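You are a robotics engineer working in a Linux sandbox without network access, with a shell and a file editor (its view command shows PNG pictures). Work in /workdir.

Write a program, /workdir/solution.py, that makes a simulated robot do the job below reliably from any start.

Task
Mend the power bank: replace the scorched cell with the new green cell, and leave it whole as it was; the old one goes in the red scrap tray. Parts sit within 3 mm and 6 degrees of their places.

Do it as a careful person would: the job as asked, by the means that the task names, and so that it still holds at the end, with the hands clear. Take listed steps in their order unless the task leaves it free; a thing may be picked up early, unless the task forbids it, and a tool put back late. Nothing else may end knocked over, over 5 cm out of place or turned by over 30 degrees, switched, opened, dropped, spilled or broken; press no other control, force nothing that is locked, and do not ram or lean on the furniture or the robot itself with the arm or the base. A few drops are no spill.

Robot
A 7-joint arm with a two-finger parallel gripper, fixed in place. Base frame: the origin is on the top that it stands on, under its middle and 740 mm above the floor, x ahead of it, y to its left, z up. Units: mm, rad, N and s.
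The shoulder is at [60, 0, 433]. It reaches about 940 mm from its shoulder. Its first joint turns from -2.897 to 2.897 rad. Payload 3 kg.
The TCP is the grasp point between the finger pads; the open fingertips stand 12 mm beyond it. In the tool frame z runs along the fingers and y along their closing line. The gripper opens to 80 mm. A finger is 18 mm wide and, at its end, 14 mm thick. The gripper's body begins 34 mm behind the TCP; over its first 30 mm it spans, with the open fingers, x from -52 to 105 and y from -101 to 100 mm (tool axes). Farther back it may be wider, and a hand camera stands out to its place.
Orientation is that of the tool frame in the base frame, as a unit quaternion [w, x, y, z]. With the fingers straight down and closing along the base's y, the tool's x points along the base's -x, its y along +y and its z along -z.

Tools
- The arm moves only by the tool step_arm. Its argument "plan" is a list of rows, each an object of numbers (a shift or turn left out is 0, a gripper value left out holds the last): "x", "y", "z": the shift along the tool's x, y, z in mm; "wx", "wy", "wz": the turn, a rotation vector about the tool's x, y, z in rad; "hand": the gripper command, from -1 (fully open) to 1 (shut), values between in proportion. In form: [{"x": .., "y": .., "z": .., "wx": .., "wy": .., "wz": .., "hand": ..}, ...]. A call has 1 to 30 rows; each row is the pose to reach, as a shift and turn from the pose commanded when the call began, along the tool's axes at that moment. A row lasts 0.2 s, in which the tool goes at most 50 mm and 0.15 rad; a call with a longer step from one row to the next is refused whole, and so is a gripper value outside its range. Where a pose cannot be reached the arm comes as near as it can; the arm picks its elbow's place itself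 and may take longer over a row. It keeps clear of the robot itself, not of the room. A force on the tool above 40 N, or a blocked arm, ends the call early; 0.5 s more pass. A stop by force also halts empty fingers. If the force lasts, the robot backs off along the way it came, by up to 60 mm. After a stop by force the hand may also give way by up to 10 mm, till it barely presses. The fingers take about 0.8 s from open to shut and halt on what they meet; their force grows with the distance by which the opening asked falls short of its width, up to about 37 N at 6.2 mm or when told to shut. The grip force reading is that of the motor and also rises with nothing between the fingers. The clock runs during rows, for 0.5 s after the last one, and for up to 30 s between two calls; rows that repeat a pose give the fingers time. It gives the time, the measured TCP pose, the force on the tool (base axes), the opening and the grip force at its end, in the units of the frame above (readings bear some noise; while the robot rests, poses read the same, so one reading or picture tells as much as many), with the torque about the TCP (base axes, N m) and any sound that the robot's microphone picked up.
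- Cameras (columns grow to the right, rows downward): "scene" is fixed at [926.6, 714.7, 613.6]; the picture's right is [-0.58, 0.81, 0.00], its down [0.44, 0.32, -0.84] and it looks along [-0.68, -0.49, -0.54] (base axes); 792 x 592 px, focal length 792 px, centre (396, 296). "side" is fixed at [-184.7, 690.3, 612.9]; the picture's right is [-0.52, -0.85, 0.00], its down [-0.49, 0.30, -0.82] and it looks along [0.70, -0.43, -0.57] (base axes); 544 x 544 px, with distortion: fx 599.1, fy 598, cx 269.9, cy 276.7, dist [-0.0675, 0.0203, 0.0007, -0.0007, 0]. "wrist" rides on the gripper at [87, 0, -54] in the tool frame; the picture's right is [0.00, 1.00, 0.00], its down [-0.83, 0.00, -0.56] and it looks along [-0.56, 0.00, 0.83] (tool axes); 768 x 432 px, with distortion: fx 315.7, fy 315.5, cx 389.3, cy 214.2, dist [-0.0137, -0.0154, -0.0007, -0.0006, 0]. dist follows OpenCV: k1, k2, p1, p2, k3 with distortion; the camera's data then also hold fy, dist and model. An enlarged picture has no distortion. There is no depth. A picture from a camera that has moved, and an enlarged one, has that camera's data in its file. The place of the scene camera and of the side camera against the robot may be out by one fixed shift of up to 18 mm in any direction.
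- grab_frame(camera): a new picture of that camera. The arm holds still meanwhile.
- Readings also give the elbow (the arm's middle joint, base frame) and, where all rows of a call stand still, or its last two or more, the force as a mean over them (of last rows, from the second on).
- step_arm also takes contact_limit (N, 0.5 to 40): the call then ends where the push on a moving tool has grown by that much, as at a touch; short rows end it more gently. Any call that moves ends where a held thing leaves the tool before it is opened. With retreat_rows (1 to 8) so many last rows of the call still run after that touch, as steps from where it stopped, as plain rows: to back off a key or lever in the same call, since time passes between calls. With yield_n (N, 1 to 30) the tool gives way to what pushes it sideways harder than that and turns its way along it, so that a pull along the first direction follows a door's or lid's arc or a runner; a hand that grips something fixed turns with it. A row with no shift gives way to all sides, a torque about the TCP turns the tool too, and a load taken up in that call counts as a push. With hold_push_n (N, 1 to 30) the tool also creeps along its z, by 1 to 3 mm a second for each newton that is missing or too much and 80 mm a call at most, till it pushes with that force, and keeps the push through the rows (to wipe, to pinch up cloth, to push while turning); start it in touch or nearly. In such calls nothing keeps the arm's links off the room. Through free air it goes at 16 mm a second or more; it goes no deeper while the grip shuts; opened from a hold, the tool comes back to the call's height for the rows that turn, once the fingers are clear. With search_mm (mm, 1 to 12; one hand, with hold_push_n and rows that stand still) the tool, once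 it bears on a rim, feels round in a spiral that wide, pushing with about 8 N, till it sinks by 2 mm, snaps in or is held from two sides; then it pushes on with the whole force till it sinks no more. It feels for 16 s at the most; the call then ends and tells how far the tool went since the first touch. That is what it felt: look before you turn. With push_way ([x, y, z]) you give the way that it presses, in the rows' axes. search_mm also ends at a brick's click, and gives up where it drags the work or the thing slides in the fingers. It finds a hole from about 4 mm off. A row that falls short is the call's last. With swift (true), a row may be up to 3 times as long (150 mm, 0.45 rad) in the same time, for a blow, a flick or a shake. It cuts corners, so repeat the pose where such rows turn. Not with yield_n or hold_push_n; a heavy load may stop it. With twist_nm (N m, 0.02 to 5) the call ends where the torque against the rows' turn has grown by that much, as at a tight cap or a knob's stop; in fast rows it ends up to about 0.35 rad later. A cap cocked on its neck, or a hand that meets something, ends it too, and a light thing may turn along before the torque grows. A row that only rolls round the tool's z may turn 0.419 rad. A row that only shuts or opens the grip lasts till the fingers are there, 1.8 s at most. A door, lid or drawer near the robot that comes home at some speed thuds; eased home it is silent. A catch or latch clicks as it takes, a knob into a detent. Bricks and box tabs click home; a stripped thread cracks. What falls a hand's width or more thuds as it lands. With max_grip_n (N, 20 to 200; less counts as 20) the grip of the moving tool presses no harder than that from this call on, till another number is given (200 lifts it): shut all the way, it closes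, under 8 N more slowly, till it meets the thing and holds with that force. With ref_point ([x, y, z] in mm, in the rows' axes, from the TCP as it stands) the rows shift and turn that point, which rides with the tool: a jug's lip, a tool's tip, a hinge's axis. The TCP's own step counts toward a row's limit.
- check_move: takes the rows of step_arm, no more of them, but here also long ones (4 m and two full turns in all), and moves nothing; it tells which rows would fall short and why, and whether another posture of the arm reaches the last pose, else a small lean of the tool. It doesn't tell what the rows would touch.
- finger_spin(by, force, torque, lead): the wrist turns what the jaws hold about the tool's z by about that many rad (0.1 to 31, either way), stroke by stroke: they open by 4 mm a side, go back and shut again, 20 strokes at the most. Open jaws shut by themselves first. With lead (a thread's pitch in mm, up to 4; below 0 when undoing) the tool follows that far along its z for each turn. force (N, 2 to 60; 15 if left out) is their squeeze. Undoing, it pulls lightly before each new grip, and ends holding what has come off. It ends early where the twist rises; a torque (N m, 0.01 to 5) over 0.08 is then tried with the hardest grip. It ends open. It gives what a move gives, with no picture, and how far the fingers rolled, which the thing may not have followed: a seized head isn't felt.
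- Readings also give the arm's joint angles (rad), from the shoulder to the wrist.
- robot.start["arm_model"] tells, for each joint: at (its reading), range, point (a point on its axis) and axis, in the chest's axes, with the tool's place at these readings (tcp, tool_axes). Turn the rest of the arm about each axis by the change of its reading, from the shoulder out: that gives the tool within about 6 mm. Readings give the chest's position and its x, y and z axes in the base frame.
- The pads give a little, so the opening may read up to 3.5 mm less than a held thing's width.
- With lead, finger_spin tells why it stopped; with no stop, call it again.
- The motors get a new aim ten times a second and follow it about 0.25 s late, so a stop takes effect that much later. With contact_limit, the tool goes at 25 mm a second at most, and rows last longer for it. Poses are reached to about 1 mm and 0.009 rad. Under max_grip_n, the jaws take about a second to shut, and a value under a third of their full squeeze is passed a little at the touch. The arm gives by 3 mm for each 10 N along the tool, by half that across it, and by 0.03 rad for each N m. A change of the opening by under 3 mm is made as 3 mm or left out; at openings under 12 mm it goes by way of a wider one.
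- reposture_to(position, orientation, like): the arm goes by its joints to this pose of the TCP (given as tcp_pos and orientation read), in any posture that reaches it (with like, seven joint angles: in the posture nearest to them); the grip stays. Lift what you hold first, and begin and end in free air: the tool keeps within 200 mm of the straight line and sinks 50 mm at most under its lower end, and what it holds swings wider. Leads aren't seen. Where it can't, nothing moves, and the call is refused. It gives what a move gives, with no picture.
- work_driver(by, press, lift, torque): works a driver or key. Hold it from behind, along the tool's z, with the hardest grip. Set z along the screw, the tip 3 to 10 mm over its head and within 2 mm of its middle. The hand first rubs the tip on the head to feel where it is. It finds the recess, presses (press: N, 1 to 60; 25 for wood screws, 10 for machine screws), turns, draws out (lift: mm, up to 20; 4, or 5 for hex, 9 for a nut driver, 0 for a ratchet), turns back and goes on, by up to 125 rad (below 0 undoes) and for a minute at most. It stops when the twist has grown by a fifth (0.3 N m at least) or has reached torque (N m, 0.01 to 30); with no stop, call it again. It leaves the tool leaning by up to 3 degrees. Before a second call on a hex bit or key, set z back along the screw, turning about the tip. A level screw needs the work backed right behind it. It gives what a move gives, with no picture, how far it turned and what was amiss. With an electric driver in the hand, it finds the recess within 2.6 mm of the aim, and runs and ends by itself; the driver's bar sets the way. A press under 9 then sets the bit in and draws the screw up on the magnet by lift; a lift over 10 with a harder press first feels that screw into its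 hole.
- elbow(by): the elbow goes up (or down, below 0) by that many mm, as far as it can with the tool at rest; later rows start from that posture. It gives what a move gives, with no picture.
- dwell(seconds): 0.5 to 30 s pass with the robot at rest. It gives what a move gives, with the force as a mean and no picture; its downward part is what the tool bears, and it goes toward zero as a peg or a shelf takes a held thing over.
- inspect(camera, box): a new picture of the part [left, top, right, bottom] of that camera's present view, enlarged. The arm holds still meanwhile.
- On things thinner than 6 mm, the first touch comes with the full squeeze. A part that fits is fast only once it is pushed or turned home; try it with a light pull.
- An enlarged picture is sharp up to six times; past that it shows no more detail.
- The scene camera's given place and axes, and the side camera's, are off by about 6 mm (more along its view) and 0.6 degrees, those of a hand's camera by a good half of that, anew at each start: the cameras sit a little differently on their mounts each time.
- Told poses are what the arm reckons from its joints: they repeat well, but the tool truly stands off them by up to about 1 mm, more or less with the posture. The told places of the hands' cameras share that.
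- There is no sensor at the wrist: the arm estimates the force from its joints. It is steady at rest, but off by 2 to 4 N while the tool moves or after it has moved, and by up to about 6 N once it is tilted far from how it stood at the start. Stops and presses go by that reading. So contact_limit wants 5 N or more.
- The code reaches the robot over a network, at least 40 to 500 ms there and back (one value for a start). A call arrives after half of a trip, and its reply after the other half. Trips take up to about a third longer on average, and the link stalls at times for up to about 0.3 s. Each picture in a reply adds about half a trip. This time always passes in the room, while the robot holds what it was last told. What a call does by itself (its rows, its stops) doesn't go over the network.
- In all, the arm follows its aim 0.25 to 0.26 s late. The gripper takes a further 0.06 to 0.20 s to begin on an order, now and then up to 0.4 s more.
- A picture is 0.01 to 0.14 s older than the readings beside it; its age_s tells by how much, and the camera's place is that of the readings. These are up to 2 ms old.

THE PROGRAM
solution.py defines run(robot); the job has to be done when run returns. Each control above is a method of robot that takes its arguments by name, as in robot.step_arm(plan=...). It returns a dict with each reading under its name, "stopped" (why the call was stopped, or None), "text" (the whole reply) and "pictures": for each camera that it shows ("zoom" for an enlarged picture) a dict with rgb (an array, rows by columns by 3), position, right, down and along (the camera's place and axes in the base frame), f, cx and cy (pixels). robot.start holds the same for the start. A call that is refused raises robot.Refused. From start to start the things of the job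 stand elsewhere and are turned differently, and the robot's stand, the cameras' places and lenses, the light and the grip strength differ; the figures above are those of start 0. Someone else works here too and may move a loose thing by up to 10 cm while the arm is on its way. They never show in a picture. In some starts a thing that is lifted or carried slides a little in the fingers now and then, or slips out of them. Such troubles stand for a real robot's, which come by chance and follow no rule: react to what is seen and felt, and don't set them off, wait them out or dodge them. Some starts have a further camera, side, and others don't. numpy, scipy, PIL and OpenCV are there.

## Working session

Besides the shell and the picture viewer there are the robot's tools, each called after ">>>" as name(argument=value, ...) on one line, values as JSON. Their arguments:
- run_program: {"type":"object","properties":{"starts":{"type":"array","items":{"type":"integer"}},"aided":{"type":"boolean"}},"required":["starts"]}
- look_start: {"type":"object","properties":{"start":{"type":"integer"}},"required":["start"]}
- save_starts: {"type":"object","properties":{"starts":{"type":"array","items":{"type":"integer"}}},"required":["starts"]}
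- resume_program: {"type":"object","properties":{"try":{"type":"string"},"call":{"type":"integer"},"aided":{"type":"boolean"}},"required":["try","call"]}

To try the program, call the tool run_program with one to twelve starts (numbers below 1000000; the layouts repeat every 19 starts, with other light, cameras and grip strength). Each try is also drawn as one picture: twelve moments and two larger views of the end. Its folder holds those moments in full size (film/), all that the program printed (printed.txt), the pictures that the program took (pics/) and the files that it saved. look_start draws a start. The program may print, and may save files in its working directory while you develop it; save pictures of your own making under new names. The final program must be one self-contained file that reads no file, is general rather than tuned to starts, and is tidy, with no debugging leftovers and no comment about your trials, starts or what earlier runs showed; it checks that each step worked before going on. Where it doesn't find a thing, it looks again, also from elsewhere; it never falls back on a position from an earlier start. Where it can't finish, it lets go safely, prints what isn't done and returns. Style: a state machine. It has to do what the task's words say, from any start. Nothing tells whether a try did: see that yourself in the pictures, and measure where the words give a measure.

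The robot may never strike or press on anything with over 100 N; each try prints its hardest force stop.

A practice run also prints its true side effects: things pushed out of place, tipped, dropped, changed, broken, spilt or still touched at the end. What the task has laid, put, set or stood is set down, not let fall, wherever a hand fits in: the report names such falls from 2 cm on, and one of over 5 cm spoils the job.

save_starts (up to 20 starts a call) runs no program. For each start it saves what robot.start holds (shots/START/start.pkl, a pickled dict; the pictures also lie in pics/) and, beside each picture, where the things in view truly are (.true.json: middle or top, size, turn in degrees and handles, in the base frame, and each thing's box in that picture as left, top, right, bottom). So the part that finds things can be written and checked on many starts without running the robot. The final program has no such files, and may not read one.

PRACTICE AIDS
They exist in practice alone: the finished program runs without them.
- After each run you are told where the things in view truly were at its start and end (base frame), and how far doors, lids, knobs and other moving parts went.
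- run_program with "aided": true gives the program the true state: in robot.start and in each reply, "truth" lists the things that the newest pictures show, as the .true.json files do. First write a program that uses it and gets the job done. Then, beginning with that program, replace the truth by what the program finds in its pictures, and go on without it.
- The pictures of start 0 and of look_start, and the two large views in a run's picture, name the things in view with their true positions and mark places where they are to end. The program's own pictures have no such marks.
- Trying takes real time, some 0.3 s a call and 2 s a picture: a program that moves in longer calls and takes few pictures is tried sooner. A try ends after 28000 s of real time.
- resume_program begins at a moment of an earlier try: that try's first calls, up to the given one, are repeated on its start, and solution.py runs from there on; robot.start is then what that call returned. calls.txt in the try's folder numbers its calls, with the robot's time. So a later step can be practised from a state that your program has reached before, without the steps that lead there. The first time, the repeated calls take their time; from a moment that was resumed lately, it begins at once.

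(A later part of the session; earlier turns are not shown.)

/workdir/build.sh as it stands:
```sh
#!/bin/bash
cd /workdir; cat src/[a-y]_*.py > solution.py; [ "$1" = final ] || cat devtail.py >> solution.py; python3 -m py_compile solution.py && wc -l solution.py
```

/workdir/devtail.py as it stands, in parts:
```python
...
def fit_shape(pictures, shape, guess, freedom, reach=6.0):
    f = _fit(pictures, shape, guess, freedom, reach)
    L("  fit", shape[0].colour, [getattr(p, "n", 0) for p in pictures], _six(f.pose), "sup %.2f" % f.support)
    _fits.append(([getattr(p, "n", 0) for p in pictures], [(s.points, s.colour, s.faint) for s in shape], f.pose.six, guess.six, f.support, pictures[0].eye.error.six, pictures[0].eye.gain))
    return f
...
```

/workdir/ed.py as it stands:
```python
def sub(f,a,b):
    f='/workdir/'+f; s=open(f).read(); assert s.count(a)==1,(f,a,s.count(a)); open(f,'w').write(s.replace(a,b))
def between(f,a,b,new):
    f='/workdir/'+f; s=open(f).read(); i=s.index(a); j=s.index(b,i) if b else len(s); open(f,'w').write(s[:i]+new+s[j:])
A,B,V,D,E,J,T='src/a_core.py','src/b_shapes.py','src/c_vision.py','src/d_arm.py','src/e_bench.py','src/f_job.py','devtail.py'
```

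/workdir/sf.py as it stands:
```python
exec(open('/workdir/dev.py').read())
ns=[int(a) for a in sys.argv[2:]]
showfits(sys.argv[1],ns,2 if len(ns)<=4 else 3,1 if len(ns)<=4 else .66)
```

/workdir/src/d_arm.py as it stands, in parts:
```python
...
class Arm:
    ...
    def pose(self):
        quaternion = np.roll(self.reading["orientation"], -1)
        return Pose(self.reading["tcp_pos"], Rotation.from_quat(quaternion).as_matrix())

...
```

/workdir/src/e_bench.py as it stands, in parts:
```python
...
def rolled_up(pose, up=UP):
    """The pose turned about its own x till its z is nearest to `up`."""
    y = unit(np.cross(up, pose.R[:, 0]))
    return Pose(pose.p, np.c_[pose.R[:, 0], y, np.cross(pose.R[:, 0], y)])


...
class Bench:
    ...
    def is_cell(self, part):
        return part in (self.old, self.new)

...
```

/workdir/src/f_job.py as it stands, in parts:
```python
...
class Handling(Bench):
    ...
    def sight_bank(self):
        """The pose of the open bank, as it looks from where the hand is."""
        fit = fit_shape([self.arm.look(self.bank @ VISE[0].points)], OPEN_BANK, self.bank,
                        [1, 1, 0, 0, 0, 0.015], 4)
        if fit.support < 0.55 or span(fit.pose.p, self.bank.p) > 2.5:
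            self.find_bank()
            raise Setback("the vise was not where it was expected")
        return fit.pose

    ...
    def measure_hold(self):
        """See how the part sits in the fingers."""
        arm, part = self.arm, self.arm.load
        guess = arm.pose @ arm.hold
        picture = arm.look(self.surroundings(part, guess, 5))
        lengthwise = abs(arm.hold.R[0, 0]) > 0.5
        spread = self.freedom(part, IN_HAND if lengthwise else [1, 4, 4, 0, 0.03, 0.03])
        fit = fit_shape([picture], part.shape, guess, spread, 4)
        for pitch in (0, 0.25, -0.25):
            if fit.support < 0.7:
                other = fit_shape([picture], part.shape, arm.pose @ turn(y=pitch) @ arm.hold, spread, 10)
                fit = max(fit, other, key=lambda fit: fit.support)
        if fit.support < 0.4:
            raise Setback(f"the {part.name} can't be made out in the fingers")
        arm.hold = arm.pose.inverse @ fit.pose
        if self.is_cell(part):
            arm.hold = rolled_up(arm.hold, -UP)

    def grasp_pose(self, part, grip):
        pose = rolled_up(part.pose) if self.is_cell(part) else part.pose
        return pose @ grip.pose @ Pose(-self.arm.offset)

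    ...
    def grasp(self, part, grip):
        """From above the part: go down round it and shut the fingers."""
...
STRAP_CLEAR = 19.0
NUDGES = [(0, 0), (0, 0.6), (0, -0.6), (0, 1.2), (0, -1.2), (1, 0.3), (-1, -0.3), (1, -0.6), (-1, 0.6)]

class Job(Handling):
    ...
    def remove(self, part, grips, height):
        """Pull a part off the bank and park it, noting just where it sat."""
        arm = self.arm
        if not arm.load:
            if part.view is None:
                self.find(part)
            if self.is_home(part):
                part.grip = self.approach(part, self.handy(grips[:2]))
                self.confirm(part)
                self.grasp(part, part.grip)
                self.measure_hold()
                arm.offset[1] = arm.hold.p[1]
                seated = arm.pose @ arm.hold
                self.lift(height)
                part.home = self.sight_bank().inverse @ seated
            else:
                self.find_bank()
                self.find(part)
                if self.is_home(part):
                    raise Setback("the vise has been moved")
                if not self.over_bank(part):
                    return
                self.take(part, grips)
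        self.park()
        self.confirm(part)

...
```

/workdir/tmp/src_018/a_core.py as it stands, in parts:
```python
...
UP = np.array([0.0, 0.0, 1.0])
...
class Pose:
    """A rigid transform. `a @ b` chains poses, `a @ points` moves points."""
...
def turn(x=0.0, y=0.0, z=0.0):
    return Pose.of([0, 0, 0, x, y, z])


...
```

```bash
cd /workdir && cat > tmp/t9.py <<'EOF'
import glob,re,sys,numpy as np
np.set_printoptions(suppress=True,precision=2,linewidth=200)
for d in sorted(glob.glob('/workdir/runs/0[12][0-9]_*/')):
    if d.split('/')[-2][:3]<sys.argv[1]: continue
    try: L=open(d+'log.txt').read().splitlines()
    except: continue
    state=ctx=''; rec={}; nud=0; way={}
    for l in L:
        t=l.split('] ',1)[-1]
        if re.fullmatch('[A-Z_]+',t): state=t
        elif re.match(r' [a-z]',t): ctx=t.split()[0]
        elif t.startswith('  grip'): way.setdefault(state,t[30:56])
        elif t.startswith('  fit'):
            v=np.array(eval(re.findall(r'\[[^\]]*\]',t)[1]))[[0,1,2]]
            rec.setdefault((state,ctx),[]).append(v)
    try:
        print(d.split('/')[-2].ljust(12),way['REMOVE_LID'],'lid',rec['REMOVE_LID','measure_hold'][0]-rec['REMOVE_LID','confirm'][0],'strap',rec['REMOVE_STRAP','measure_hold'][0]-rec['REMOVE_STRAP','confirm'][0],rec['REMOVE_STRAP','confirm'][0])
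    except KeyError: pass
EOF
python3 tmp/t9.py 017
```

```text
017_start0    0.     3.14   0.  ] (58.6 lid [0.01 0.2  0.46] strap [-0.13  0.46  0.36] [31.34  0.38 59.67]
018_start0    0.     3.14   0.  ] (58.6 lid [-0.25 -0.13  0.18] strap [-0.06  0.29  0.25] [30.99  0.27 60.39]
018_start1    0.     3.14   0.  ] (58.6 lid [ 0.1  -0.32  0.12] strap [ 0.25  0.11 -0.44] [30.35  0.22 60.95]
018_start2    0.     3.14   0.  ] (58.6 lid [ 0.46 -0.21  0.1 ] strap [ 0.02 -0.12 -0.31] [30.88  0.36 60.7 ]
018_start3    0.     3.14   0.  ] (58.6 lid [ 0.29 -0.12  0.29] strap [ 0.07  0.07 -0.47] [30.8  -0.08 60.86]
018_start5    0.     3.14   0.  ] (58.6 lid [ 0.28  0.15 -0.12] strap [-0.25 -0.11  0.46] [31.25 -0.43 59.96]
019_start0    0.     3.14   0.  ] (58.6 lid [ 0.07 -0.19  0.28] strap [-0.04 -0.03 -0.03] [30.99  0.21 60.56]
019_start1    0.     3.14   0.  ] (58.6 lid [-0.66 -0.06  0.12] strap [-0.98 -0.4   0.7 ] [31.14  0.06 60.05]
019_start2    0.     3.14   0.  ] (58.6 lid [-0.1  -0.11 -0.18] strap [ 0.37  0.   -0.34] [31.17  0.03 60.71]
019_start4    0.     3.14   0.  ] (58.6 lid [ 0.5  -1.33 -0.62] strap [ 0.21 -0.38  0.07] [31.32 -0.47 60.68]
020_start10   0.     3.14   0.  ] (58.6 lid [ 0.38 -0.04  0.19] strap [-0.12 -0.13  0.08] [31.05 -0.12 60.5 ]
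020_start11   0.     3.14   0.  ] (58.6 lid [0.4 0.  0.1] strap [-0.6   0.01  0.35] [31.55 -0.26 60.5 ]
020_start12   0.     3.14   0.  ] (58.6 lid [0.53 0.38 0.2 ] strap [-0.06 -0.04  0.37] [31.22  0.68 60.5 ]
020_start13   0.     3.14   0.  ] (58.6 lid [-0.72 -0.27  0.45] strap [-0.55  0.3   0.16] [31.01  0.24 60.5 ]
020_start14   3.14   0.     0.  ] (58.6 lid [ 0.01 -0.12  0.15] strap [ 0.31  0.19 -0.03] [30.94 -0.36 60.5 ]
020_start3    0.     3.14   0.  ] (58.6 lid [ 0.31 -0.19  0.16] strap [ 0.2   0.01 -0.23] [30.94  0.29 60.5 ]
020_start4    0.     3.14   0.  ] (58.6 lid [ 0.83 -0.57  0.05] strap [ 0.   -0.14 -0.05] [31.54 -0.7  60.5 ]
020_start5    0.     3.14   0.  ] (58.6 lid [ 0.15 -0.21  0.15] strap [ 0.48 -0.2  -0.24] [30.49  0.11 60.5 ]
020_start6    0.     3.14   0.  ] (58.6 lid [-0.03 -0.04  0.15] strap [-0.74  0.06  0.22] [31.26 -0.12 60.5 ]
020_start7    0.     3.14   0.  ] (58.6 lid [ 0.35  0.01 -0.31] strap [ 0.35  0.26 -0.28] [30.52  0.21 60.5 ]
020_start8    0.     3.14   0.  ] (58.6 lid [ 0.28 -0.28 -0.21] strap [ 0.31 -0.16 -0.04] [30.34  0.33 60.5 ]
020_start9    0.     3.14   0.  ] (58.6 lid [ 0.1   0.17 -0.04] strap [-0.11  0.12 -0.4 ] [31.14  0.08 60.5 ]
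```

```bash
cd /workdir && python3 - <<'EOF'
exec(open('ed.py').read())
sub(J,'''                        [1, 1, 0, 0, 0, 0.015], 4)
        if fit.support < 0.55''','''                        [1, 1, 0, 0, 0, 0.015 * (self.arm.load is not self.lid)], 4)
        if fit.support < 0.55''')
between(J,'''        for pitch in (0, 0.25, -0.25):
            if fit.support < 0.7:''','''    def grasp_pose''','''        for pitch in (0, 0.25, -0.25):
            if fit.support < 0.65:
                other = fit_shape([picture], part.shape, arm.pose @ turn(y=pitch) @ arm.hold, spread, 10)
                if other.support > fit.support + 0.15:
                    fit = other
        if fit.support > 0.4:
            hold = arm.pose.inverse @ fit.pose
            arm.hold = rolled_up(hold, -UP) if self.is_cell(part) else hold

''')
sub(J,'''        """See how the part sits in the fingers."""''','''        """See how the part sits in the fingers; an unclear picture changes nothing."""''')
sub(J,'''NUDGES = [(0, 0), (0, 0.6), (0, -0.6), (0, 1.2), (0, -1.2), (1, 0.3), (-1, -0.3), (1, -0.6), (-1, 0.6)]''',
'''NUDGES = [(0, 0), (0.5, 0.6), (-0.5, -0.6), (0.7, -0.5), (-0.7, 0.5), (0, 1.2), (0, -1.2), (1.5, 0), (-1.5, 0)]''')
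sub(J,'''                self.grasp(part, part.grip)
                self.measure_hold()
                arm.offset[1] = arm.hold.p[1]
                seated = arm.pose @ arm.hold
''','''                self.grasp(part, part.grip)
                self.measure_hold()
                arm.offset[1] = arm.hold.p[1]
                seated = arm.pose @ arm.hold
                seated = seated @ Pose([(seated.inverse @ part.pose).p[0] / 2, 0, 0])
''')
EOF
./build.sh
```

```text
1503 solution.py
```

>>> run_program(starts=[3,7,8,9,12,15,16,17,18], aided=true)

```text
start 3: the program ran to its end; ended at 350 s after 236 calls; force stops 0; side effects: none; picture: runs/021_start3/film.png
truly, at the start (base frame, mm): green cell middle [580.0, 143.0, 15.0], turned 89.0 degrees; power bank lid middle [475.0, 180.0, 49.0], turned -180.0 degrees; red scrap tray top [290.0, 265.0, 10.0], turned -180.0 degrees; power bank leaflet middle [499.0, -126.0, 133.0], turned 174.0 degrees; clamped power bank middle [475.0, 180.0, 29.0], turned -180.0 degrees; blue job board middle [475.0, 165.0, 9.0], turned -180.0 degrees
truly, at the end (base frame, mm): green cell middle [491.0, 195.0, 45.0], turned -180.0 degrees; power bank lid middle [475.0, 180.0, 49.0], turned 180.0 degrees; scorched cell middle [289.0, 262.0, 19.0], turned -180.0 degrees; red scrap tray top [290.0, 265.0, 10.0], turned -180.0 degrees; clamped power bank middle [475.0, 180.0, 29.0], turned -180.0 degrees; blue job board middle [475.0, 165.0, 9.0], turned 180.0 degrees; scrap tray middle [290.0, 265.0, 19.0], turned -180.0 degrees; power bank leaflet middle [499.0, -126.0, 133.0], turned 174.0 degrees
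The power bank is mended and the scorched cell is in the scrap tray.

start 7: the program ran to its end; ended at 163 s after 153 calls; force stops 0; side effects: none; picture: runs/021_start7/film.png
truly, at the start (base frame, mm): green cell middle [253.0, -23.0, 15.0], turned 83.0 degrees; power bank lid middle [463.0, -138.0, 49.0], turned 135.0 degrees; red scrap tray top [392.0, 53.0, 10.0], turned 135.0 degrees; scrap tray middle [392.0, 53.0, 19.0], turned 135.0 degrees
truly, at the end (base frame, mm): green cell middle [464.0, -160.0, 45.0], turned 135.0 degrees; green cell middle [253.0, -23.0, 15.0], turned 83.0 degrees; cell strap middle [379.0, -71.0, 14.0], turned 135.0 degrees; power bank lid middle [599.0, -240.0, 20.0], turned 135.0 degrees; scorched cell middle [486.0, -138.0, 45.0], turned 135.0 degrees; red scrap tray top [392.0, 53.0, 10.0], turned 135.0 degrees; scrap tray middle [392.0, 53.0, 19.0], turned 135.0 degrees; clamped power bank middle [463.0, -138.0, 29.0], turned 135.0 degrees; blue job board middle [453.0, -148.0, 9.0], turned 135.0 degrees; power bank leaflet middle [199.0, -325.0, 133.0], turned 139.0 degrees
While putting the scorched cell in the scrap tray: the scorched cell has left the fingers.
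While putting the scorched cell in the scrap tray: there is no way to grip the scorched cell.
While putting the scorched cell in the scrap tray: there is no way to grip the scorched cell.
While putting the scorched cell in the scrap tray: there is no way to grip the scorched cell.
While putting the scorched cell in the scrap tray: there is no way to grip the scorched cell.
While putting the scorched cell in the scrap tray: there is no way to grip the scorched cell.
While putting the scorched cell in the scrap tray: there is no way to grip the scorched cell.
While putting the scorched cell in the scrap tray: there is no way to grip the scorched cell.
While putting the scorched cell in the scrap tray: there is no way to grip the scorched cell.
While putting the scorched cell in the scrap tray: there is no way to grip the scorched cell.
Not done: putting the scorched cell in the scrap tray; putting in the new cell; putting the strap back; putting the lid back; checking the result

start 8: the program ran to its end; ended at 280 s after 215 calls; force stops 0; side effects: none; picture: runs/021_start8/film.png
truly, at the start (base frame, mm): green cell middle [248.0, 211.0, 15.0], turned 42.0 degrees; power bank lid middle [475.0, 280.0, 49.0], turned -180.0 degrees; red scrap tray top [290.0, 365.0, 10.0], turned -180.0 degrees; clamped power bank middle [475.0, 280.0, 29.0], turned -180.0 degrees; blue job board middle [475.0, 265.0, 9.0], turned -180.0 degrees; power bank leaflet middle [456.0, -24.0, 133.0], turned -175.0 degrees; scrap tray middle [290.0, 365.0, 19.0], turned -180.0 degrees
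truly, at the end (base frame, mm): green cell middle [491.0, 295.0, 45.0], turned -180.0 degrees; power bank lid middle [475.0, 280.0, 49.0], turned 180.0 degrees; scorched cell middle [290.0, 366.0, 19.0], turned 180.0 degrees; red scrap tray top [290.0, 365.0, 10.0], turned -180.0 degrees; clamped power bank middle [475.0, 280.0, 29.0], turned -180.0 degrees; blue job board middle [475.0, 265.0, 9.0], turned 180.0 degrees; scrap tray middle [290.0, 365.0, 19.0], turned -180.0 degrees; power bank leaflet middle [456.0, -24.0, 133.0], turned -175.0 degrees
The power bank is mended and the scorched cell is in the scrap tray.

start 9: the program ran to its end; ended at 265 s after 220 calls; force stops 0; side effects: none; picture: runs/021_start9/film.png
truly, at the start (base frame, mm): green cell middle [373.0, 320.0, 15.0], turned -88.0 degrees; power bank lid middle [475.0, 280.0, 49.0], turned -180.0 degrees; red scrap tray top [240.0, 288.0, 10.0], turned -87.0 degrees; clamped power bank middle [475.0, 280.0, 29.0], turned -180.0 degrees; blue job board middle [475.0, 265.0, 9.0], turned -180.0 degrees; scrap tray middle [240.0, 288.0, 19.0], turned -87.0 degrees; power bank leaflet middle [446.0, -37.0, 133.0], turned -172.0 degrees
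truly, at the end (base frame, mm): green cell middle [491.0, 295.0, 45.0], turned -180.0 degrees; power bank lid middle [475.0, 280.0, 49.0], turned -180.0 degrees; scorched cell middle [237.0, 288.0, 19.0], turned -86.0 degrees; red scrap tray top [239.0, 288.0, 10.0], turned -86.0 degrees; clamped power bank middle [475.0, 280.0, 29.0], turned -180.0 degrees; blue job board middle [475.0, 265.0, 9.0], turned -180.0 degrees; scrap tray middle [239.0, 288.0, 19.0], turned -86.0 degrees; power bank leaflet middle [446.0, -37.0, 133.0], turned -172.0 degrees
The power bank is mended and the scorched cell is in the scrap tray.

start 12: the program ran to its end; ended at 294 s after 303 calls; force stops 0; side effects: none; picture: runs/021_start12/film.png
truly, at the start (base frame, mm): green cell middle [187.0, 266.0, 15.0], turned -28.0 degrees; power bank lid middle [425.0, 280.0, 49.0], turned -180.0 degrees; red scrap tray top [240.0, 365.0, 10.0], turned -180.0 degrees; scrap tray middle [240.0, 365.0, 19.0], turned -180.0 degrees; clamped power bank middle [425.0, 280.0, 29.0], turned -180.0 degrees; blue job board middle [425.0, 265.0, 9.0], turned -180.0 degrees
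truly, at the end (base frame, mm): green cell middle [441.0, 295.0, 45.0], turned -180.0 degrees; power bank lid middle [425.0, 280.0, 49.0], turned 180.0 degrees; scorched cell middle [240.0, 362.0, 19.0], turned -180.0 degrees; red scrap tray top [240.0, 365.0, 10.0], turned -180.0 degrees; clamped power bank middle [425.0, 280.0, 29.0], turned 180.0 degrees; blue job board middle [425.0, 265.0, 9.0], turned -180.0 degrees; scrap tray middle [240.0, 365.0, 19.0], turned -180.0 degrees; power bank leaflet middle [505.0, -23.0, 133.0], turned 175.0 degrees
The power bank is mended and the scorched cell is in the scrap tray.

start 15: the program ran to its end; ended at 266 s after 239 calls; force stops 0; side effects: none; picture: runs/021_start15/film.png
truly, at the start (base frame, mm): green cell middle [250.0, 243.0, 17.0], turned -25.0 degrees; power bank lid middle [475.0, 280.0, 49.0], turned -180.0 degrees; red scrap tray top [290.0, 365.0, 10.0], turned -180.0 degrees; power bank leaflet middle [378.0, -24.0, 133.0], turned 174.0 degrees; clamped power bank middle [475.0, 280.0, 29.0], turned -180.0 degrees; blue job board middle [475.0, 265.0, 9.0], turned -180.0 degrees
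truly, at the end (base frame, mm): green cell middle [492.0, 295.0, 45.0], turned -180.0 degrees; power bank lid middle [475.0, 280.0, 49.0], turned -180.0 degrees; scorched cell middle [289.0, 368.0, 19.0], turned 180.0 degrees; red scrap tray top [290.0, 365.0, 10.0], turned 180.0 degrees; clamped power bank middle [475.0, 280.0, 29.0], turned -180.0 degrees; blue job board middle [475.0, 265.0, 9.0], turned 180.0 degrees; scrap tray middle [290.0, 365.0, 19.0], turned 180.0 degrees; power bank leaflet middle [378.0, -24.0, 133.0], turned 174.0 degrees
While putting in the new cell: the new cell has left the fingers.
The power bank is mended and the scorched cell is in the scrap tray.

start 16: the program ran to its end; ended at 222 s after 212 calls; force stops 0; side effects: none; picture: runs/021_start16/film.png
truly, at the start (base frame, mm): green cell middle [262.0, -6.0, 15.0], turned -122.0 degrees; power bank lid middle [463.0, -138.0, 49.0], turned 135.0 degrees; red scrap tray top [392.0, 53.0, 10.0], turned 135.0 degrees; clamped power bank middle [463.0, -138.0, 29.0], turned 135.0 degrees; scrap tray middle [392.0, 53.0, 19.0], turned 135.0 degrees; blue job board middle [453.0, -148.0, 9.0], turned 135.0 degrees; power bank leaflet middle [232.0, -331.0, 133.0], turned 136.0 degrees
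truly, at the end (base frame, mm): green cell middle [485.0, -138.0, 45.0], turned 135.0 degrees; power bank lid middle [463.0, -138.0, 49.0], turned 135.0 degrees; scorched cell middle [390.0, 50.0, 19.0], turned 135.0 degrees; red scrap tray top [392.0, 53.0, 10.0], turned 135.0 degrees; clamped power bank middle [463.0, -138.0, 29.0], turned 135.0 degrees; blue job board middle [453.0, -149.0, 9.0], turned 135.0 degrees; scrap tray middle [392.0, 53.0, 19.0], turned 135.0 degrees; power bank leaflet middle [232.0, -331.0, 133.0], turned 136.0 degrees
The power bank is mended and the scorched cell is in the scrap tray.

start 17: the program ran to its end; ended at 244 s after 239 calls; force stops 0; side effects: none; picture: runs/021_start17/film.png
truly, at the start (base frame, mm): green cell middle [203.0, 274.0, 15.0], turned -27.0 degrees; power bank lid middle [425.0, 280.0, 49.0], turned -180.0 degrees; red scrap tray top [240.0, 365.0, 10.0], turned -180.0 degrees; scrap tray middle [240.0, 365.0, 19.0], turned -180.0 degrees; clamped power bank middle [425.0, 280.0, 29.0], turned -180.0 degrees
truly, at the end (base frame, mm): green cell middle [441.0, 296.0, 45.0], turned -180.0 degrees; power bank lid middle [425.0, 280.0, 49.0], turned 180.0 degrees; scorched cell middle [239.0, 367.0, 19.0], turned 180.0 degrees; red scrap tray top [240.0, 365.0, 10.0], turned -180.0 degrees; clamped power bank middle [425.0, 280.0, 29.0], turned -180.0 degrees; blue job board middle [425.0, 265.0, 9.0], turned 180.0 degrees; scrap tray middle [240.0, 365.0, 19.0], turned -180.0 degrees; power bank leaflet middle [421.0, -36.0, 133.0], turned -177.0 degrees
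The power bank is mended and the scorched cell is in the scrap tray.

start 18: the program ran to its end; ended at 448 s after 443 calls; force stops 0; side effects: none; picture: runs/021_start18/film.png
truly, at the start (base frame, mm): green cell middle [479.0, 391.0, 15.0], turned -71.0 degrees; power bank lid middle [475.0, 280.0, 49.0], turned -180.0 degrees; red scrap tray top [290.0, 365.0, 10.0], turned -180.0 degrees; power bank leaflet middle [407.0, -38.0, 133.0], turned 178.0 degrees; clamped power bank middle [475.0, 280.0, 29.0], turned -180.0 degrees; blue job board middle [475.0, 265.0, 9.0], turned -180.0 degrees; scrap tray middle [290.0, 365.0, 19.0], turned -180.0 degrees
truly, at the end (base frame, mm): green cell middle [491.0, 264.0, 45.0], turned 180.0 degrees; green cell middle [487.0, 365.0, 15.0], turned -179.0 degrees; cell strap middle [368.0, 268.0, 14.0], turned -180.0 degrees; power bank lid middle [643.0, 304.0, 20.0], turned 180.0 degrees; scorched cell middle [289.0, 364.0, 19.0], turned 180.0 degrees; red scrap tray top [290.0, 365.0, 10.0], turned -180.0 degrees; clamped power bank middle [475.0, 280.0, 29.0], turned -180.0 degrees; blue job board middle [475.0, 265.0, 9.0], turned 180.0 degrees; scrap tray middle [290.0, 365.0, 19.0], turned -180.0 degrees; power bank leaflet middle [407.0, -38.0, 133.0], turned 178.0 degrees
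While taking off the lid: the lid has left the fingers.
While putting the scorched cell in the scrap tray: the scorched cell has left the fingers.
Not done: putting in the new cell; putting the strap back; putting the lid back; checking the result
```

```bash
cd /workdir && python3 rep.py 021; awk '/SCRAP_OLD/{f=1} f' runs/021_start7/log.txt | cut -c1-200 | head -70
```

```text
021_start3 chk 0 nudge {'STRAP': 1, 'LID': 1} press [] takes ['new', 'new', 'strap', 'lid'] {'white': 0.71, 'not blue': 0.93, 'orange': 0.91, 'brown': 0.5, 'red': 0.99, 'green': 0.64} [('True', [-0.3, -0.2, 0.7], 0.5)]
021_start7 chk 0 nudge {} press [] takes ['scorched', 'scorched', 'scorched', 'scorched', 'scorched', 'scorched', 'scorched', 'scorched', 'scorched'] {'white': 0.78, 'not blue': 0.86, 'orange': 0.9, 'brown': 0.83} []
       [105] SETBACK the scorched cell has left the fingers
       [128] SETBACK there is no way to grip the scorched cell
       [131] SETBACK there is no way to grip the scorched cell
       [134] SETBACK there is no way to grip the scorched cell
021_start8 chk 0 nudge {'STRAP': 1, 'LID': 1} press [] takes ['new', 'strap', 'lid'] {'white': 0.75, 'not blue': 0.93, 'orange': 0.88, 'brown': 0.53, 'red': 0.99, 'green': 0.8} [('True', [0.2, -0.7, 0.4], 0.3)]
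021_start9 chk 0 nudge {'STRAP': 1, 'LID': 1} press [] takes ['new', 'strap', 'lid'] {'white': 0.72, 'not blue': 0.79, 'orange': 0.66, 'brown': 0.75, 'red': 0.99, 'green': 0.8} [('True', [-0.0, -1.2, 0.4], 0.2)]
021_start12 chk 60 nudge {'STRAP': 1, 'LID': 3} press [] takes ['new', 'new', 'strap', 'lid'] {'white': 0.74, 'not blue': 0.8, 'orange': 0.91, 'brown': 0.58, 'red': 0.99, 'green': 0.78} [('True', [-0.1, -0.7, 0.2], 0.2)]
021_start15 chk 0 nudge {'STRAP': 1, 'LID': 1} press [] takes ['new', 'new', 'strap', 'lid'] {'white': 0.76, 'not blue': 0.82, 'orange': 0.92, 'brown': 0.53, 'red': 0.98, 'green': 0.82} [('True', [0.3, -1.1, 0.2], 0.1)]
       [132] SETBACK the new cell has left the fingers
021_start16 chk 0 nudge {'STRAP': 1, 'LID': 1} press [] takes ['new', 'strap', 'lid'] {'white': 0.7, 'not blue': 0.93, 'orange': 0.89, 'brown': 0.47, 'red': 0.98, 'green': 0.74} [('True', [-0.5, -0.6, 0.4], 0.1)]
021_start17 chk 26 nudge {'STRAP': 1, 'LID': 1} press [] takes ['new', 'strap', 'lid'] {'white': 0.69, 'not blue': 0.96, 'orange': 0.9, 'brown': 0.54, 'red': 0.99, 'green': 0.79} [('True', [-0.4, 0.9, 0.2], 0.3)]
021_start18 chk 0 nudge {} press [] takes ['lid', 'scorched', 'scorched', 'new', 'new', 'new', 'new', 'new', 'new', 'new', 'new', 'new', 'new'] {'white': 0.69, 'not blue': 0.87, 'orange': 0.9, 'brown': 0.46, 'red': 0.98, 'green': 0.7} []
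       [48] SETBACK the lid has left the fingers
       [133] SETBACK the scorched cell has left the fingers
[84] SCRAP_OLD_CELL
[84]  find scrap tray
[86]    step 5  t 95.0 [416.8, 32.4, 98.5] F [-0.8, -0.3, -0.5] T [-0.27, -0.03, -0.16] w 61.2 
[87]   fit red [87] [-185.01, 85.01, 5.56, -0.03, -0.27, 0.01] sup 1.00
[87]  draw_old_cell
[87]  approach scorched cell
[89]    step 6  t 97.3 [498.2, -121.7, 95.3] F [-0.7, -0.6, -0.2] T [-0.04, 0.17, 0.09] w 61.2 
[89]   grip [-4.    3.48  8.62 -0.    3.08 -0.6 ] (17.0, 22.5)
[89]  sight_bank
[90]   fit not blue [90] [0.08, 0.64, 0.0, 0.0, 0.0, 0.05] sup 1.00
[91]    step 1  t 99.3 [498.2, -121.6, 95.3] F [-0.5, -0.8, -0.5] T [-0.03, 0.19, 0.08] w 0.0 
[92]    step 2  t 100.4 [491.6, -128.5, 69.4] F [-0.3, 0.6, 0.5] T [-0.15, 0.03, 0.08] w 0.0 
[93]    step 12 {'contact_limit': 5} t 102.8 [490.0, -130.0, 64.6] F [-1.0, 0.3, 0.9] T [0.12, 0.11, 0.21] w 0.0 ["stopped in row 9: the force on the tool changed by as much as was asked; the commande
[94]    step 2  t 103.8 [491.0, -128.2, 70.9] F [0.0, 0.7, -0.1] T [-0.12, 0.1, 0.03] w 0.0 
[94]  grasp scorched cell
[95]    step 1  t 104.9 [491.0, -128.3, 70.8] F [-0.2, 0.9, -0.3] T [-0.18, 0.03, -0.01] w 22.0 
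[96]    step 2  t 106.0 [491.0, -129.3, 68.6] F [-0.5, 0.9, 0.2] T [-0.01, -0.05, -0.03] w 22.0 
[97]    step 6 {'contact_limit': 7} t 107.8 [486.5, -133.6, 53.1] F [1.1, 0.5, 0.6] T [0.01, 0.18, 0.07] w 22.0 
[98]    step 2  t 108.9 [486.6, -133.1, 53.2] F [0.8, 0.8, 1.2] T [-0.07, 0.18, 0.09] w 22.0 
[99]    step 1  t 110.0 [486.5, -133.2, 53.3] F [0.9, 0.2, 1.5] T [0.0, 0.2, 0.15] w 16.9 
[100]    step 2  t 111.2 [486.5, -133.2, 53.3] F [0.9, 0.3, 1.4] T [-0.02, 0.21, 0.16] w 16.9 
[101]    step 8  t 113.5 [486.5, -133.4, 65.6] F [0.1, 1.7, 0.2] T [-0.26, 0.28, -0.04] w 16.9 
[102]    step 2  t 114.5 [486.0, -133.3, 75.0] F [0.1, 1.0, -0.2] T [-0.11, 0.05, -0.01] w 16.9 
[102]  measure_hold
[103]    TRUTH {'scorched cell': ([486.0, -138.0, 67.0], 135.0, 3)}
[103]   fit brown [103] [15.54, 16.11, 65.55, 0.09, 0.19, -0.14] sup 0.83
[103]   hold [-3.88  0.33  9.8 ] [0.   0.11 0.21]
[103]   offset [ 0.   -0.23  0.48] side 15.55
[105]    step 13  t 116.6 [477.2, -97.2, 83.7] F [-0.5, -0.2, -0.5] T [-0.1, 0.06, 0.22] w 0.0 ['stopped in row 4: the held thing left the tool; the commanded pose is now the measured one']
[105] SETBACK the scorched cell has left the fingers
[105]  back_off
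[106]    step 2  t 117.7 [477.3, -96.5, 85.6] F [-0.7, -0.3, -0.9] T [-0.1, 0.05, 0.08] w 0.0 
[106] SCRAP_OLD_CELL
[106]  find scrap tray
[108]    step 8  t 120.1 [417.3, 30.2, 106.5] F [0.0, 0.1, -0.6] T [-0.1, 0.17, 0.17] w 0.0 
[109]   fit red [109] [-185.0, 85.05, 5.45, -0.2, -0.14, -0.02] sup 1.00
[109]  tray_is_filled
[109]   tray_is_filled -> False
[109]  find scorched cell
[111]    step 6  t 122.7 [502.9, -125.9, 148.7] F [0.5, -0.6, -0.6] T [-0.15, 0.15, 0.08] w 0.0 
[112]    TRUTH {'scorched cell': ([486.0, -138.0, 45.0], 135.0, 60)}
[112]   fit brown [112] [-15.93, 33.41, 74.76, -18.05, -1.73, -7.82] sup 0.07
[113]   fit brown [113] [-108.75, -13.64, 14.27, 0.06, -0.65, 85.07] sup 0.30
[113]   fit brown [113] [19.88, 13.14, 15.99, 0.0, 1.0, -4.49] sup 0.51
[113]   fit brown [113] [-106.99, -3.05, 15.51, -0.03, 0.73, -90.35] sup 0.33
[115]    step 3  t 125.1 [511.7, -167.3, 90.0] F [0.9, 0.5, -0.1] T [-0.2, 0.41, 0.21] w 0.0 
[116]   fit brown [116] [22.46, 15.33, 15.59, 0.04, -0.15, -0.2] sup 0.28
[117]   fit brown [117] [38.02, 16.87, 16.18, 0.0, 0.29, -173.5] sup 0.38
[117]   fit brown [117] [14.49, 17.55, 15.72, 0.0, -2.38, -5.07] sup 0.39
[117]   fit brown [117] [60.65, 20.36, 15.99, 0.03, 0.73, -170.97] sup 0.23
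[119]    step 13  t 129.5 [391.4, -40.5, 247.6] F [0.6, -0.4, 1.3] T [0.1, 0.17, 0.0] w 0.0 
[120]   fit brown [120] [26.56, 20.2, 15.64, 0.04, 5.84, 0.78] sup 0.74
[120]   fit brown [120] [-106.09, -13.95, 13.26, 0.24, -3.69, 92.51] sup 0.54
[120]   fit brown [120] [42.28, 20.72, 17.0, -0.21, 7.36, 176.72] sup 0.47
[122]    step 9  t 132.9 [530.8, -151.4, 90.4] F [-0.6, 0.8, -1.3] T [-0.32, 0.16, 0.17] w 0.0 
[123]   fit brown [123] [24.17, 17.2, 19.75, 0.44, 5.91, 4.66] sup 0.31
[124]   fit brown [124] [35.28, 17.21, 15.86, -0.0, -0.35, -173.8] sup 0.38
[124]   fit brown [124] [49.47, 19.29, 14.53, 0.01, 0.2, -170.49] sup 0.20
[124]   fit brown [124] [11.14, 17.54, 14.4, 0.0, -0.15, -5.41] sup 0.41
[126]    step 9  t 136.6 [393.3, -76.1, 94.1] F [0.5, -0.5, -0.4] T [0.03, 0.15, 0.28] w 0.0 
[127]   fit brown [127] [-102.88, -13.43, 6.01, 0.34, -1.9, 90.5] sup 0.53
[128]   fit brown [128] [-100.06, -14.08, -1.09, 0.07, 1.84, 89.23] sup 0.62
[128]   fit brown [128] [-100.28, -2.77, 0.21, 0.27, 5.17, -88.96] sup 0.71
[128]   fit brown [128] [-103.46, -29.61, 12.5, -0.03, 1.67, 93.06] sup 0.24
[128]  take scorched cell
[128]  approach scorched cell
[128] SETBACK there is no way to grip the scorched cell
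[128]  back_off
[128] SCRAP_OLD_CELL
[128]  find scrap tray
```

```bash
cd /workdir && awk '/INSERT_NEW/{f=1} f' runs/021_start18/log.txt | grep -v "   step" | cut -c1-170 | head -90
```

```text
[197] INSERT_NEW_CELL
[197]  find new cell
[200]   fit green [200] [3.96, 110.83, 13.88, 0.06, -0.7, 109.36] sup 0.94
[200]  take new cell
[200]  approach new cell
[202]   grip [ 2.74  0.    7.51 -0.   -2.79 -0.  ] (17.0, 27.0)
[202]  confirm new cell
[203]   fit green [203] [4.1, 110.75, 15.22, 0.0, 0.0, 109.29] sup 0.92
[203]  grasp new cell
[211]  measure_hold
[212]    TRUTH {'green cell': ([478.0, 391.0, 52.0], -71.0, 1)}
[212]   fit green [212] [2.8, 110.4, 50.7, -0.1, -0.28, 109.34] sup 0.95
[212]   hold [-0.91 -0.14 11.03] [  0.   -20.55   0.11]
[212]  park
[214]  measure_hold
[215]    TRUTH {'green cell': ([513.0, 363.0, 54.0], -180.0, 1)}
[215]   fit green [215] [38.03, 83.25, 52.81, 0.0, 0.22, 0.37] sup 0.90
[215]   hold [-2.54 -1.15 10.42] [  0.   -20.29  -0.08]
[215]  set_down
[221] INSERT_NEW_CELL
[221]  find new cell
[224]    TRUTH {'green cell': ([512.0, 364.0, 15.0], 180.0, 0)}
[224]   fit green [224] [36.69, 83.8, 14.41, 0.1, 0.05, -0.31] sup 1.00
[224]  take new cell
[224]  approach new cell
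[226]   grip [ 0.    2.74  7.51  2.03 -2.03  0.36] (64.0, 74.0)
[226]  confirm new cell
[227]   fit green [227] [36.66, 83.77, 15.22, 0.0, 0.0, -0.32] sup 0.97
[227]  grasp new cell
[235]  measure_hold
[236]    TRUTH {'green cell': ([512.0, 364.0, 52.0], 180.0, 0)}
[236]   fit green [236] [36.53, 83.82, 51.25, 0.01, -0.04, -0.33] sup 0.96
[236]   hold [ 0.03 -0.41 10.88] [ 0.   -0.28 90.13]
[236]  park
[238]  measure_hold
[239]    TRUTH {'green cell': ([499.0, 363.0, 51.0], -180.0, 20)}
[239]   fit green [239] [24.03, 83.39, 50.6, 0.24, -0.05, 0.06] sup 0.70
[239]   hold [ 0.44 -0.16 12.66] [ 0.   -0.14 90.17]
[239]  set_down
[245] INSERT_NEW_CELL
[245]  find new cell
[248]    TRUTH {'green cell': ([500.0, 366.0, 15.0], -180.0, 8)}
[248]   fit green [248] [24.58, 85.99, 14.7, 0.16, -0.23, 0.15] sup 0.98
[248]  take new cell
[248]  approach new cell
[250]   grip [ 0.    2.74  7.51  2.03 -2.03  0.36] (64.0, 74.0)
[250]  confirm new cell
[251]   fit green [251] [24.34, 85.95, 15.22, 0.0, 0.0, 0.21] sup 0.97
[251]  grasp new cell
[261]  measure_hold
[262]    TRUTH {'green cell': ([498.0, 366.0, 50.0], -180.0, 9)}
[262]   fit green [262] [23.16, 85.62, 49.92, -0.15, -0.21, -0.02] sup 0.97
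[262]   hold [ 0.03 -0.34 11.67] [ 0.   -0.03 89.97]
[262]  park
[264]  measure_hold
[265]    TRUTH {'green cell': ([488.0, 364.0, 54.0], 180.0, 29)}
[265]   fit green [265] [12.59, 84.11, 53.33, -0.16, -0.46, -0.53] sup 0.92
[265]   hold [ 0.02 -0.34 11.13] [ 0.   -0.13 90.11]
[265]  set_down
[271] INSERT_NEW_CELL
[271]  find new cell
[274]    TRUTH {'green cell': ([488.0, 363.0, 15.0], -180.0, 30)}
[274]   fit green [274] [12.65, 83.61, 14.55, -0.0, -0.09, 0.22] sup 0.98
[274]  take new cell
[274]  approach new cell
[276]   grip [ 0.    2.74  7.51  2.03 -2.03  0.36] (64.0, 74.0)
[276]  confirm new cell
[277]   fit green [277] [12.82, 83.27, 15.22, 0.0, 0.0, 0.28] sup 0.96
[277]  grasp new cell
[287]  measure_hold
[288]    TRUTH {'green cell': ([488.0, 363.0, 52.0], -180.0, 30)}
[288]   fit green [288] [12.68, 82.73, 51.03, 0.34, 0.2, 0.25] sup 0.97
[288]   hold [-0.4  -0.27 10.71] [ 0.   -0.31 90.09]
[288]  park
[290]  measure_hold
[291]    TRUTH {'green cell': ([488.0, 363.0, 54.0], -180.0, 50)}
[291]   fit green [291] [12.28, 83.46, 53.55, 0.25, -0.72, -0.39] sup 0.93
[291]   hold [-0.16 -0.2  10.41] [-0.   -0.81 90.62]
[291]  set_down
[297] INSERT_NEW_CELL
[297]  find new cell
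[300]    TRUTH {'green cell': ([487.0, 366.0, 15.0], -179.0, 38)}
[300]   fit green [300] [11.78, 86.11, 14.64, -0.01, -0.3, 0.57] sup 0.98
[300]  take new cell
[300]  approach new cell
[302]   grip [ 0.    2.74  7.51  2.03 -2.03  0.36] (64.0, 74.0)
[302]  confirm new cell
[303]   fit green [303] [11.77, 85.95, 15.22, 0.0, 0.0, 0.65] sup 0.96
[303]  grasp new cell
[311]  measure_hold
```

```bash
cd /workdir && grep -B6 -A16 "left the fingers" runs/021_start18/log.txt | cut -c1-210; grep -B6 -A14 "left the fingers" runs/021_start15/log.txt | cut -c1-210; python3 sf.py 021_start7 103 112 113 120
```

```text
[45]   fit white [45] [0.76, 0.34, 95.83, -0.39, 0.23, 0.01] sup 0.89
[45]   hold [-1.06 -1.19 -9.46] [-0.07  0.23  0.28]
[45]  sight_bank
[46]   fit not blue [46] [1.35, 0.08, 0.0, 0.0, 0.0, 0.0] sup 0.87
[46]  park
[48]    step 10  t 48.5 [642.5, 303.1, 76.2] F [-0.1, -0.9, -0.5] T [-0.1, 0.02, 0.13] w 0.4 ['stopped in row 8: the held thing left the tool; the commanded pose is now the measured one']
[48] SETBACK the lid has left the fingers
[48]  back_off
[49]    step 2  t 49.5 [642.4, 303.4, 82.1] F [-0.3, -0.1, -1.3] T [-0.21, 0.02, 0.19] w 0.0 
[49] REMOVE_LID
[49]  remove lid
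[49]  find lid
[51]    step 15  t 53.1 [661.0, 274.6, 185.2] F [0.6, 0.5, -0.7] T [-0.19, 0.13, 0.15] w 0.0 
[52]    TRUTH {'cell strap': ([506.0, 280.0, 53.0], -180.0, 0), 'power bank lid': ([607.0, 303.0, 28.0], -177.0, 8), 'scorched cell': ([491.0, 295.0, 45.0], -180.0, 0)}
[52]   fit white [52] [165.47, 22.82, 86.39, 0.12, 0.48, 2.27] sup 0.24
[53]   fit white [53] [133.73, 24.19, 42.53, -1.07, 8.18, 2.75] sup 1.00
[53]   fit white [53] [236.76, 133.23, 33.61, 0.58, -0.85, -0.13] sup 0.25
[53]   fit white [53] [267.89, -49.52, 33.15, -0.03, -0.04, 89.44] sup 0.01
[55]    step 3  t 54.9 [627.0, 275.0, 140.9] F [1.6, -1.2, 2.3] T [-0.08, 0.11, 0.28] w 0.0 
[56]   fit white [56] [134.15, 24.16, 41.92, -0.68, 8.32, 2.73] sup 1.00
[56]  find_bank
[58]    step 5  t 56.7 [489.2, 257.7, 171.1] F [0.1, -0.1, 0.4] T [0.0, -0.13, 0.26] w 0.0 
[59]   fit not blue [59] [-0.76, 0.2, 0.0, 0.0, 0.0, 0.09] sup 0.88
--
[130]  measure_hold
[131]    TRUTH {'scorched cell': ([491.0, 296.0, 67.0], 180.0, 1)}
[131]   fit brown [131] [15.83, 16.28, 66.64, 0.21, 0.04, -0.16] sup 0.77
[131]   hold [-3.72 -0.41 10.5 ] [-0.   -0.21  0.26]
[131]   offset [ 0.   -1.09  2.02] side 15.55
[133]    step 13  t 130.6 [348.0, 354.4, 70.5] F [2.3, 1.6, -1.3] T [-0.34, 0.28, -0.03] w 0.0 ['stopped in row 9: the held thing left the tool; the commanded pose is now the measured one']
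[133] SETBACK the scorched cell has left the fingers
[133]  back_off
[134]    step 2  t 131.6 [347.9, 356.3, 83.6] F [-0.2, 0.0, -2.5] T [-0.18, -0.19, 0.06] w 0.0 
[134] SCRAP_OLD_CELL
[134]  find scrap tray
[136]    step 7  t 133.6 [322.7, 365.3, 104.4] F [-0.5, -1.1, 0.3] T [0.08, -0.12, 0.16] w 0.0 
[137]    TRUTH {'scorched cell': ([387.0, 344.0, 15.0], -177.0, 32)}
[137]   fit red [137] [-185.05, 84.71, 5.24, 0.51, -0.24, 0.06] sup 0.99
[137]  tray_is_filled
[137]   tray_is_filled -> False
[137]  find scorched cell
[139]    step 3  t 135.0 [387.0, 354.1, 135.1] F [-1.3, -1.0, -1.7] T [-0.16, -0.19, 0.17] w 0.0 
[140]   fit brown [140] [-124.97, 71.82, 60.84, -6.72, 1.33, 4.13] sup 0.18
[141]   fit brown [141] [-105.13, -20.0, 5.01, -0.05, -4.18, 91.34] sup 0.75
[141]   fit brown [141] [-87.5, 63.11, 12.2, -0.04, -1.66, 3.07] sup 0.83
[141]   fit brown [141] [-105.21, -6.55, 11.93, 0.03, 7.64, -89.44] sup 0.52
[143]    step 3  t 136.8 [422.6, 343.3, 86.2] F [-0.4, 0.6, 0.3] T [0.01, -0.05, 0.27] w 0.0 
[127]    step 7 {'contact_limit': 7} t 141.8 [251.9, 240.9, 23.4] F [-1.0, 1.3, 2.8] T [-0.2, -0.06, 0.14] w 31.8 
[128]    step 2  t 142.8 [251.6, 241.1, 23.7] F [-1.1, 0.6, 3.0] T [-0.11, -0.07, 0.2] w 31.8 
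[129]    step 1  t 144.1 [251.5, 241.1, 23.7] F [-1.2, 0.4, 3.2] T [-0.12, -0.07, 0.19] w 17.0 
[130]    step 2  t 145.2 [251.6, 241.1, 23.7] F [-1.2, 0.7, 3.2] T [-0.13, -0.08, 0.2] w 17.0 
[131]    step 8  t 147.4 [251.3, 241.4, 36.2] F [-0.2, 0.1, 0.2] T [0.05, -0.11, -0.09] w 17.0 
[132]    step 2  t 148.7 [251.5, 241.8, 60.7] F [-1.2, 1.3, -0.6] T [-0.14, -0.13, 0.01] w 0.0 ['stopped in row 2: the held thing left the tool; the commanded pose is now the measured one']
[132] SETBACK the new cell has left the fingers
[132]  back_off
[133]    step 2  t 149.7 [251.5, 241.5, 81.6] F [-0.9, -0.3, -1.9] T [0.07, -0.14, -0.06] w 0.0 
[133] INSERT_NEW_CELL
[133]  find new cell
[135]    step 5  t 151.6 [215.5, 258.2, 126.6] F [1.6, -1.1, -0.5] T [0.13, 0.09, 0.15] w 0.0 
[136]    TRUTH {'green cell': ([252.0, 243.0, 17.0], -28.0, 28)}
[136]   fit green [136] [-224.69, -35.74, 52.4, -0.06, 2.72, 152.52] sup 0.40
[137]   fit green [137] [-223.15, -37.11, 15.27, 0.06, 2.78, 152.36] sup 0.99
[137]   fit green [137] [-232.46, -32.27, 15.8, -0.04, -1.85, -27.68] sup 0.75
[137]   fit green [137] [-211.55, -43.24, 16.13, 0.04, 1.73, 152.25] sup 0.40
[137]  take new cell
[137]  approach new cell
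[139]    step 5  t 154.5 [252.3, 241.1, 68.5] F [-2.9, 0.0, 2.2] T [-0.05, -0.36, 0.07] w 0.0 
[139]   grip [-4.    0.    7.    0.    3.14  0.  ] (17.0, 32)
```

View /workdir/tmp/m.png

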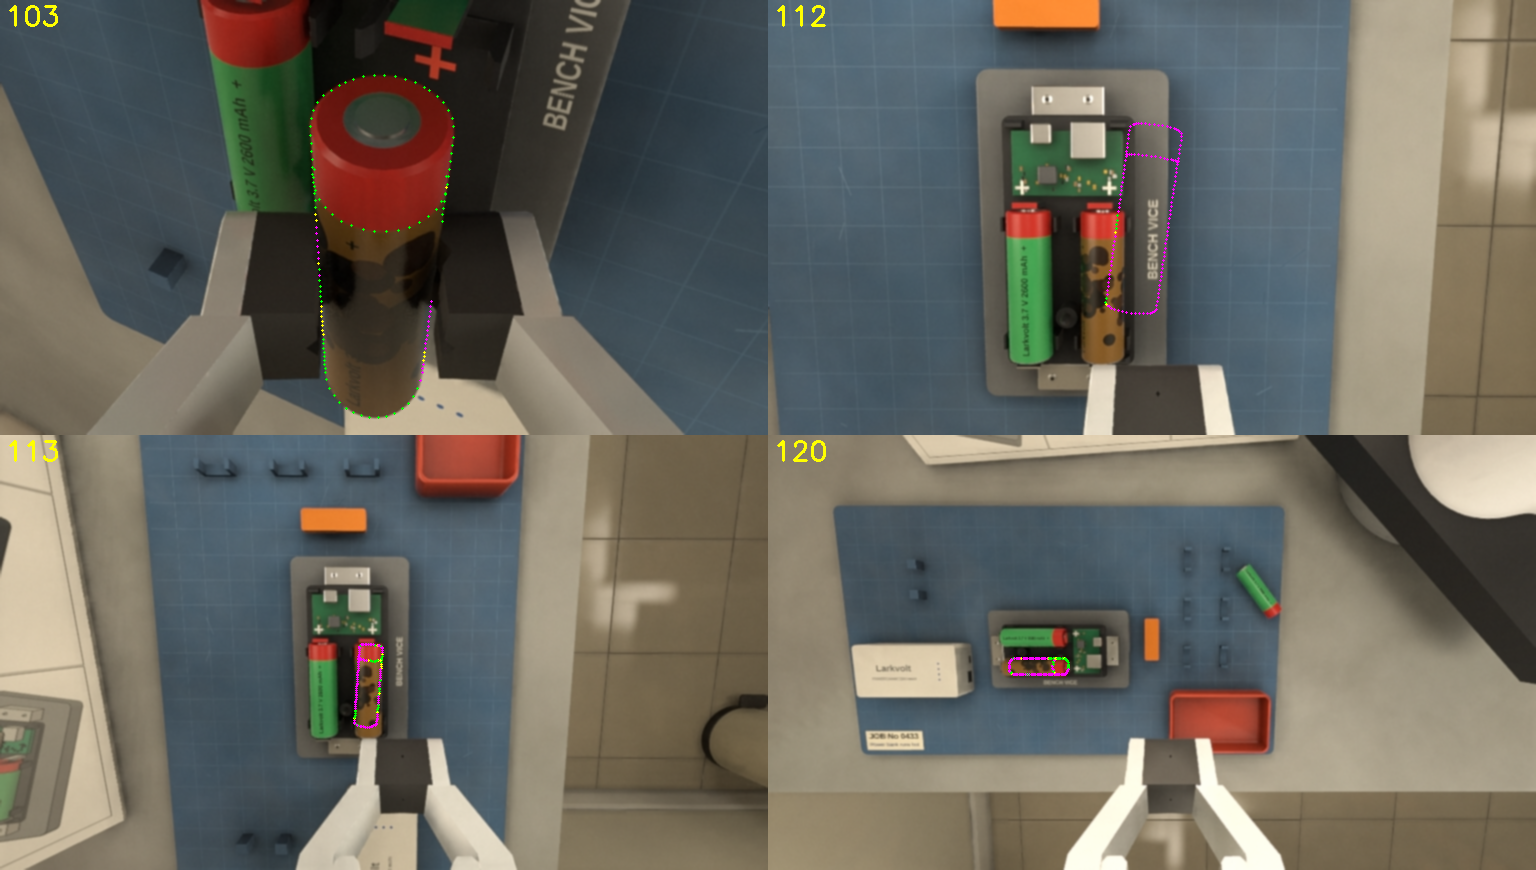

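```bash
cd /workdir && ls runs/021_start9/ runs/021_start9/film | head -40; python3 - <<'EOF'
import cv2,numpy as np
a=cv2.imread('/workdir/start0/pics/000_scene.png'); b=cv2.imread('/workdir/start0/pics/000_side.png')
print(a.shape,b.shape)
H=592
b=cv2.resize(b,(592,592))
cv2.imwrite('/workdir/tmp/m.png',np.hstack([a,b]))
EOF
```

```text
runs/021_start9/:
calls.txt
film
film.png
fits.pkl
log.txt
pics
printed.txt
solution.py

runs/021_start9/film:
00_0s.png
01_11s.png
02_39s.png
03_57s.png
04_73s.png
05_90s.png
06_114s.png
07_133s.png
08_157s.png
09_188s.png
10_238s.png
11_265s.png
(592, 792, 3) (544, 544, 3)
```

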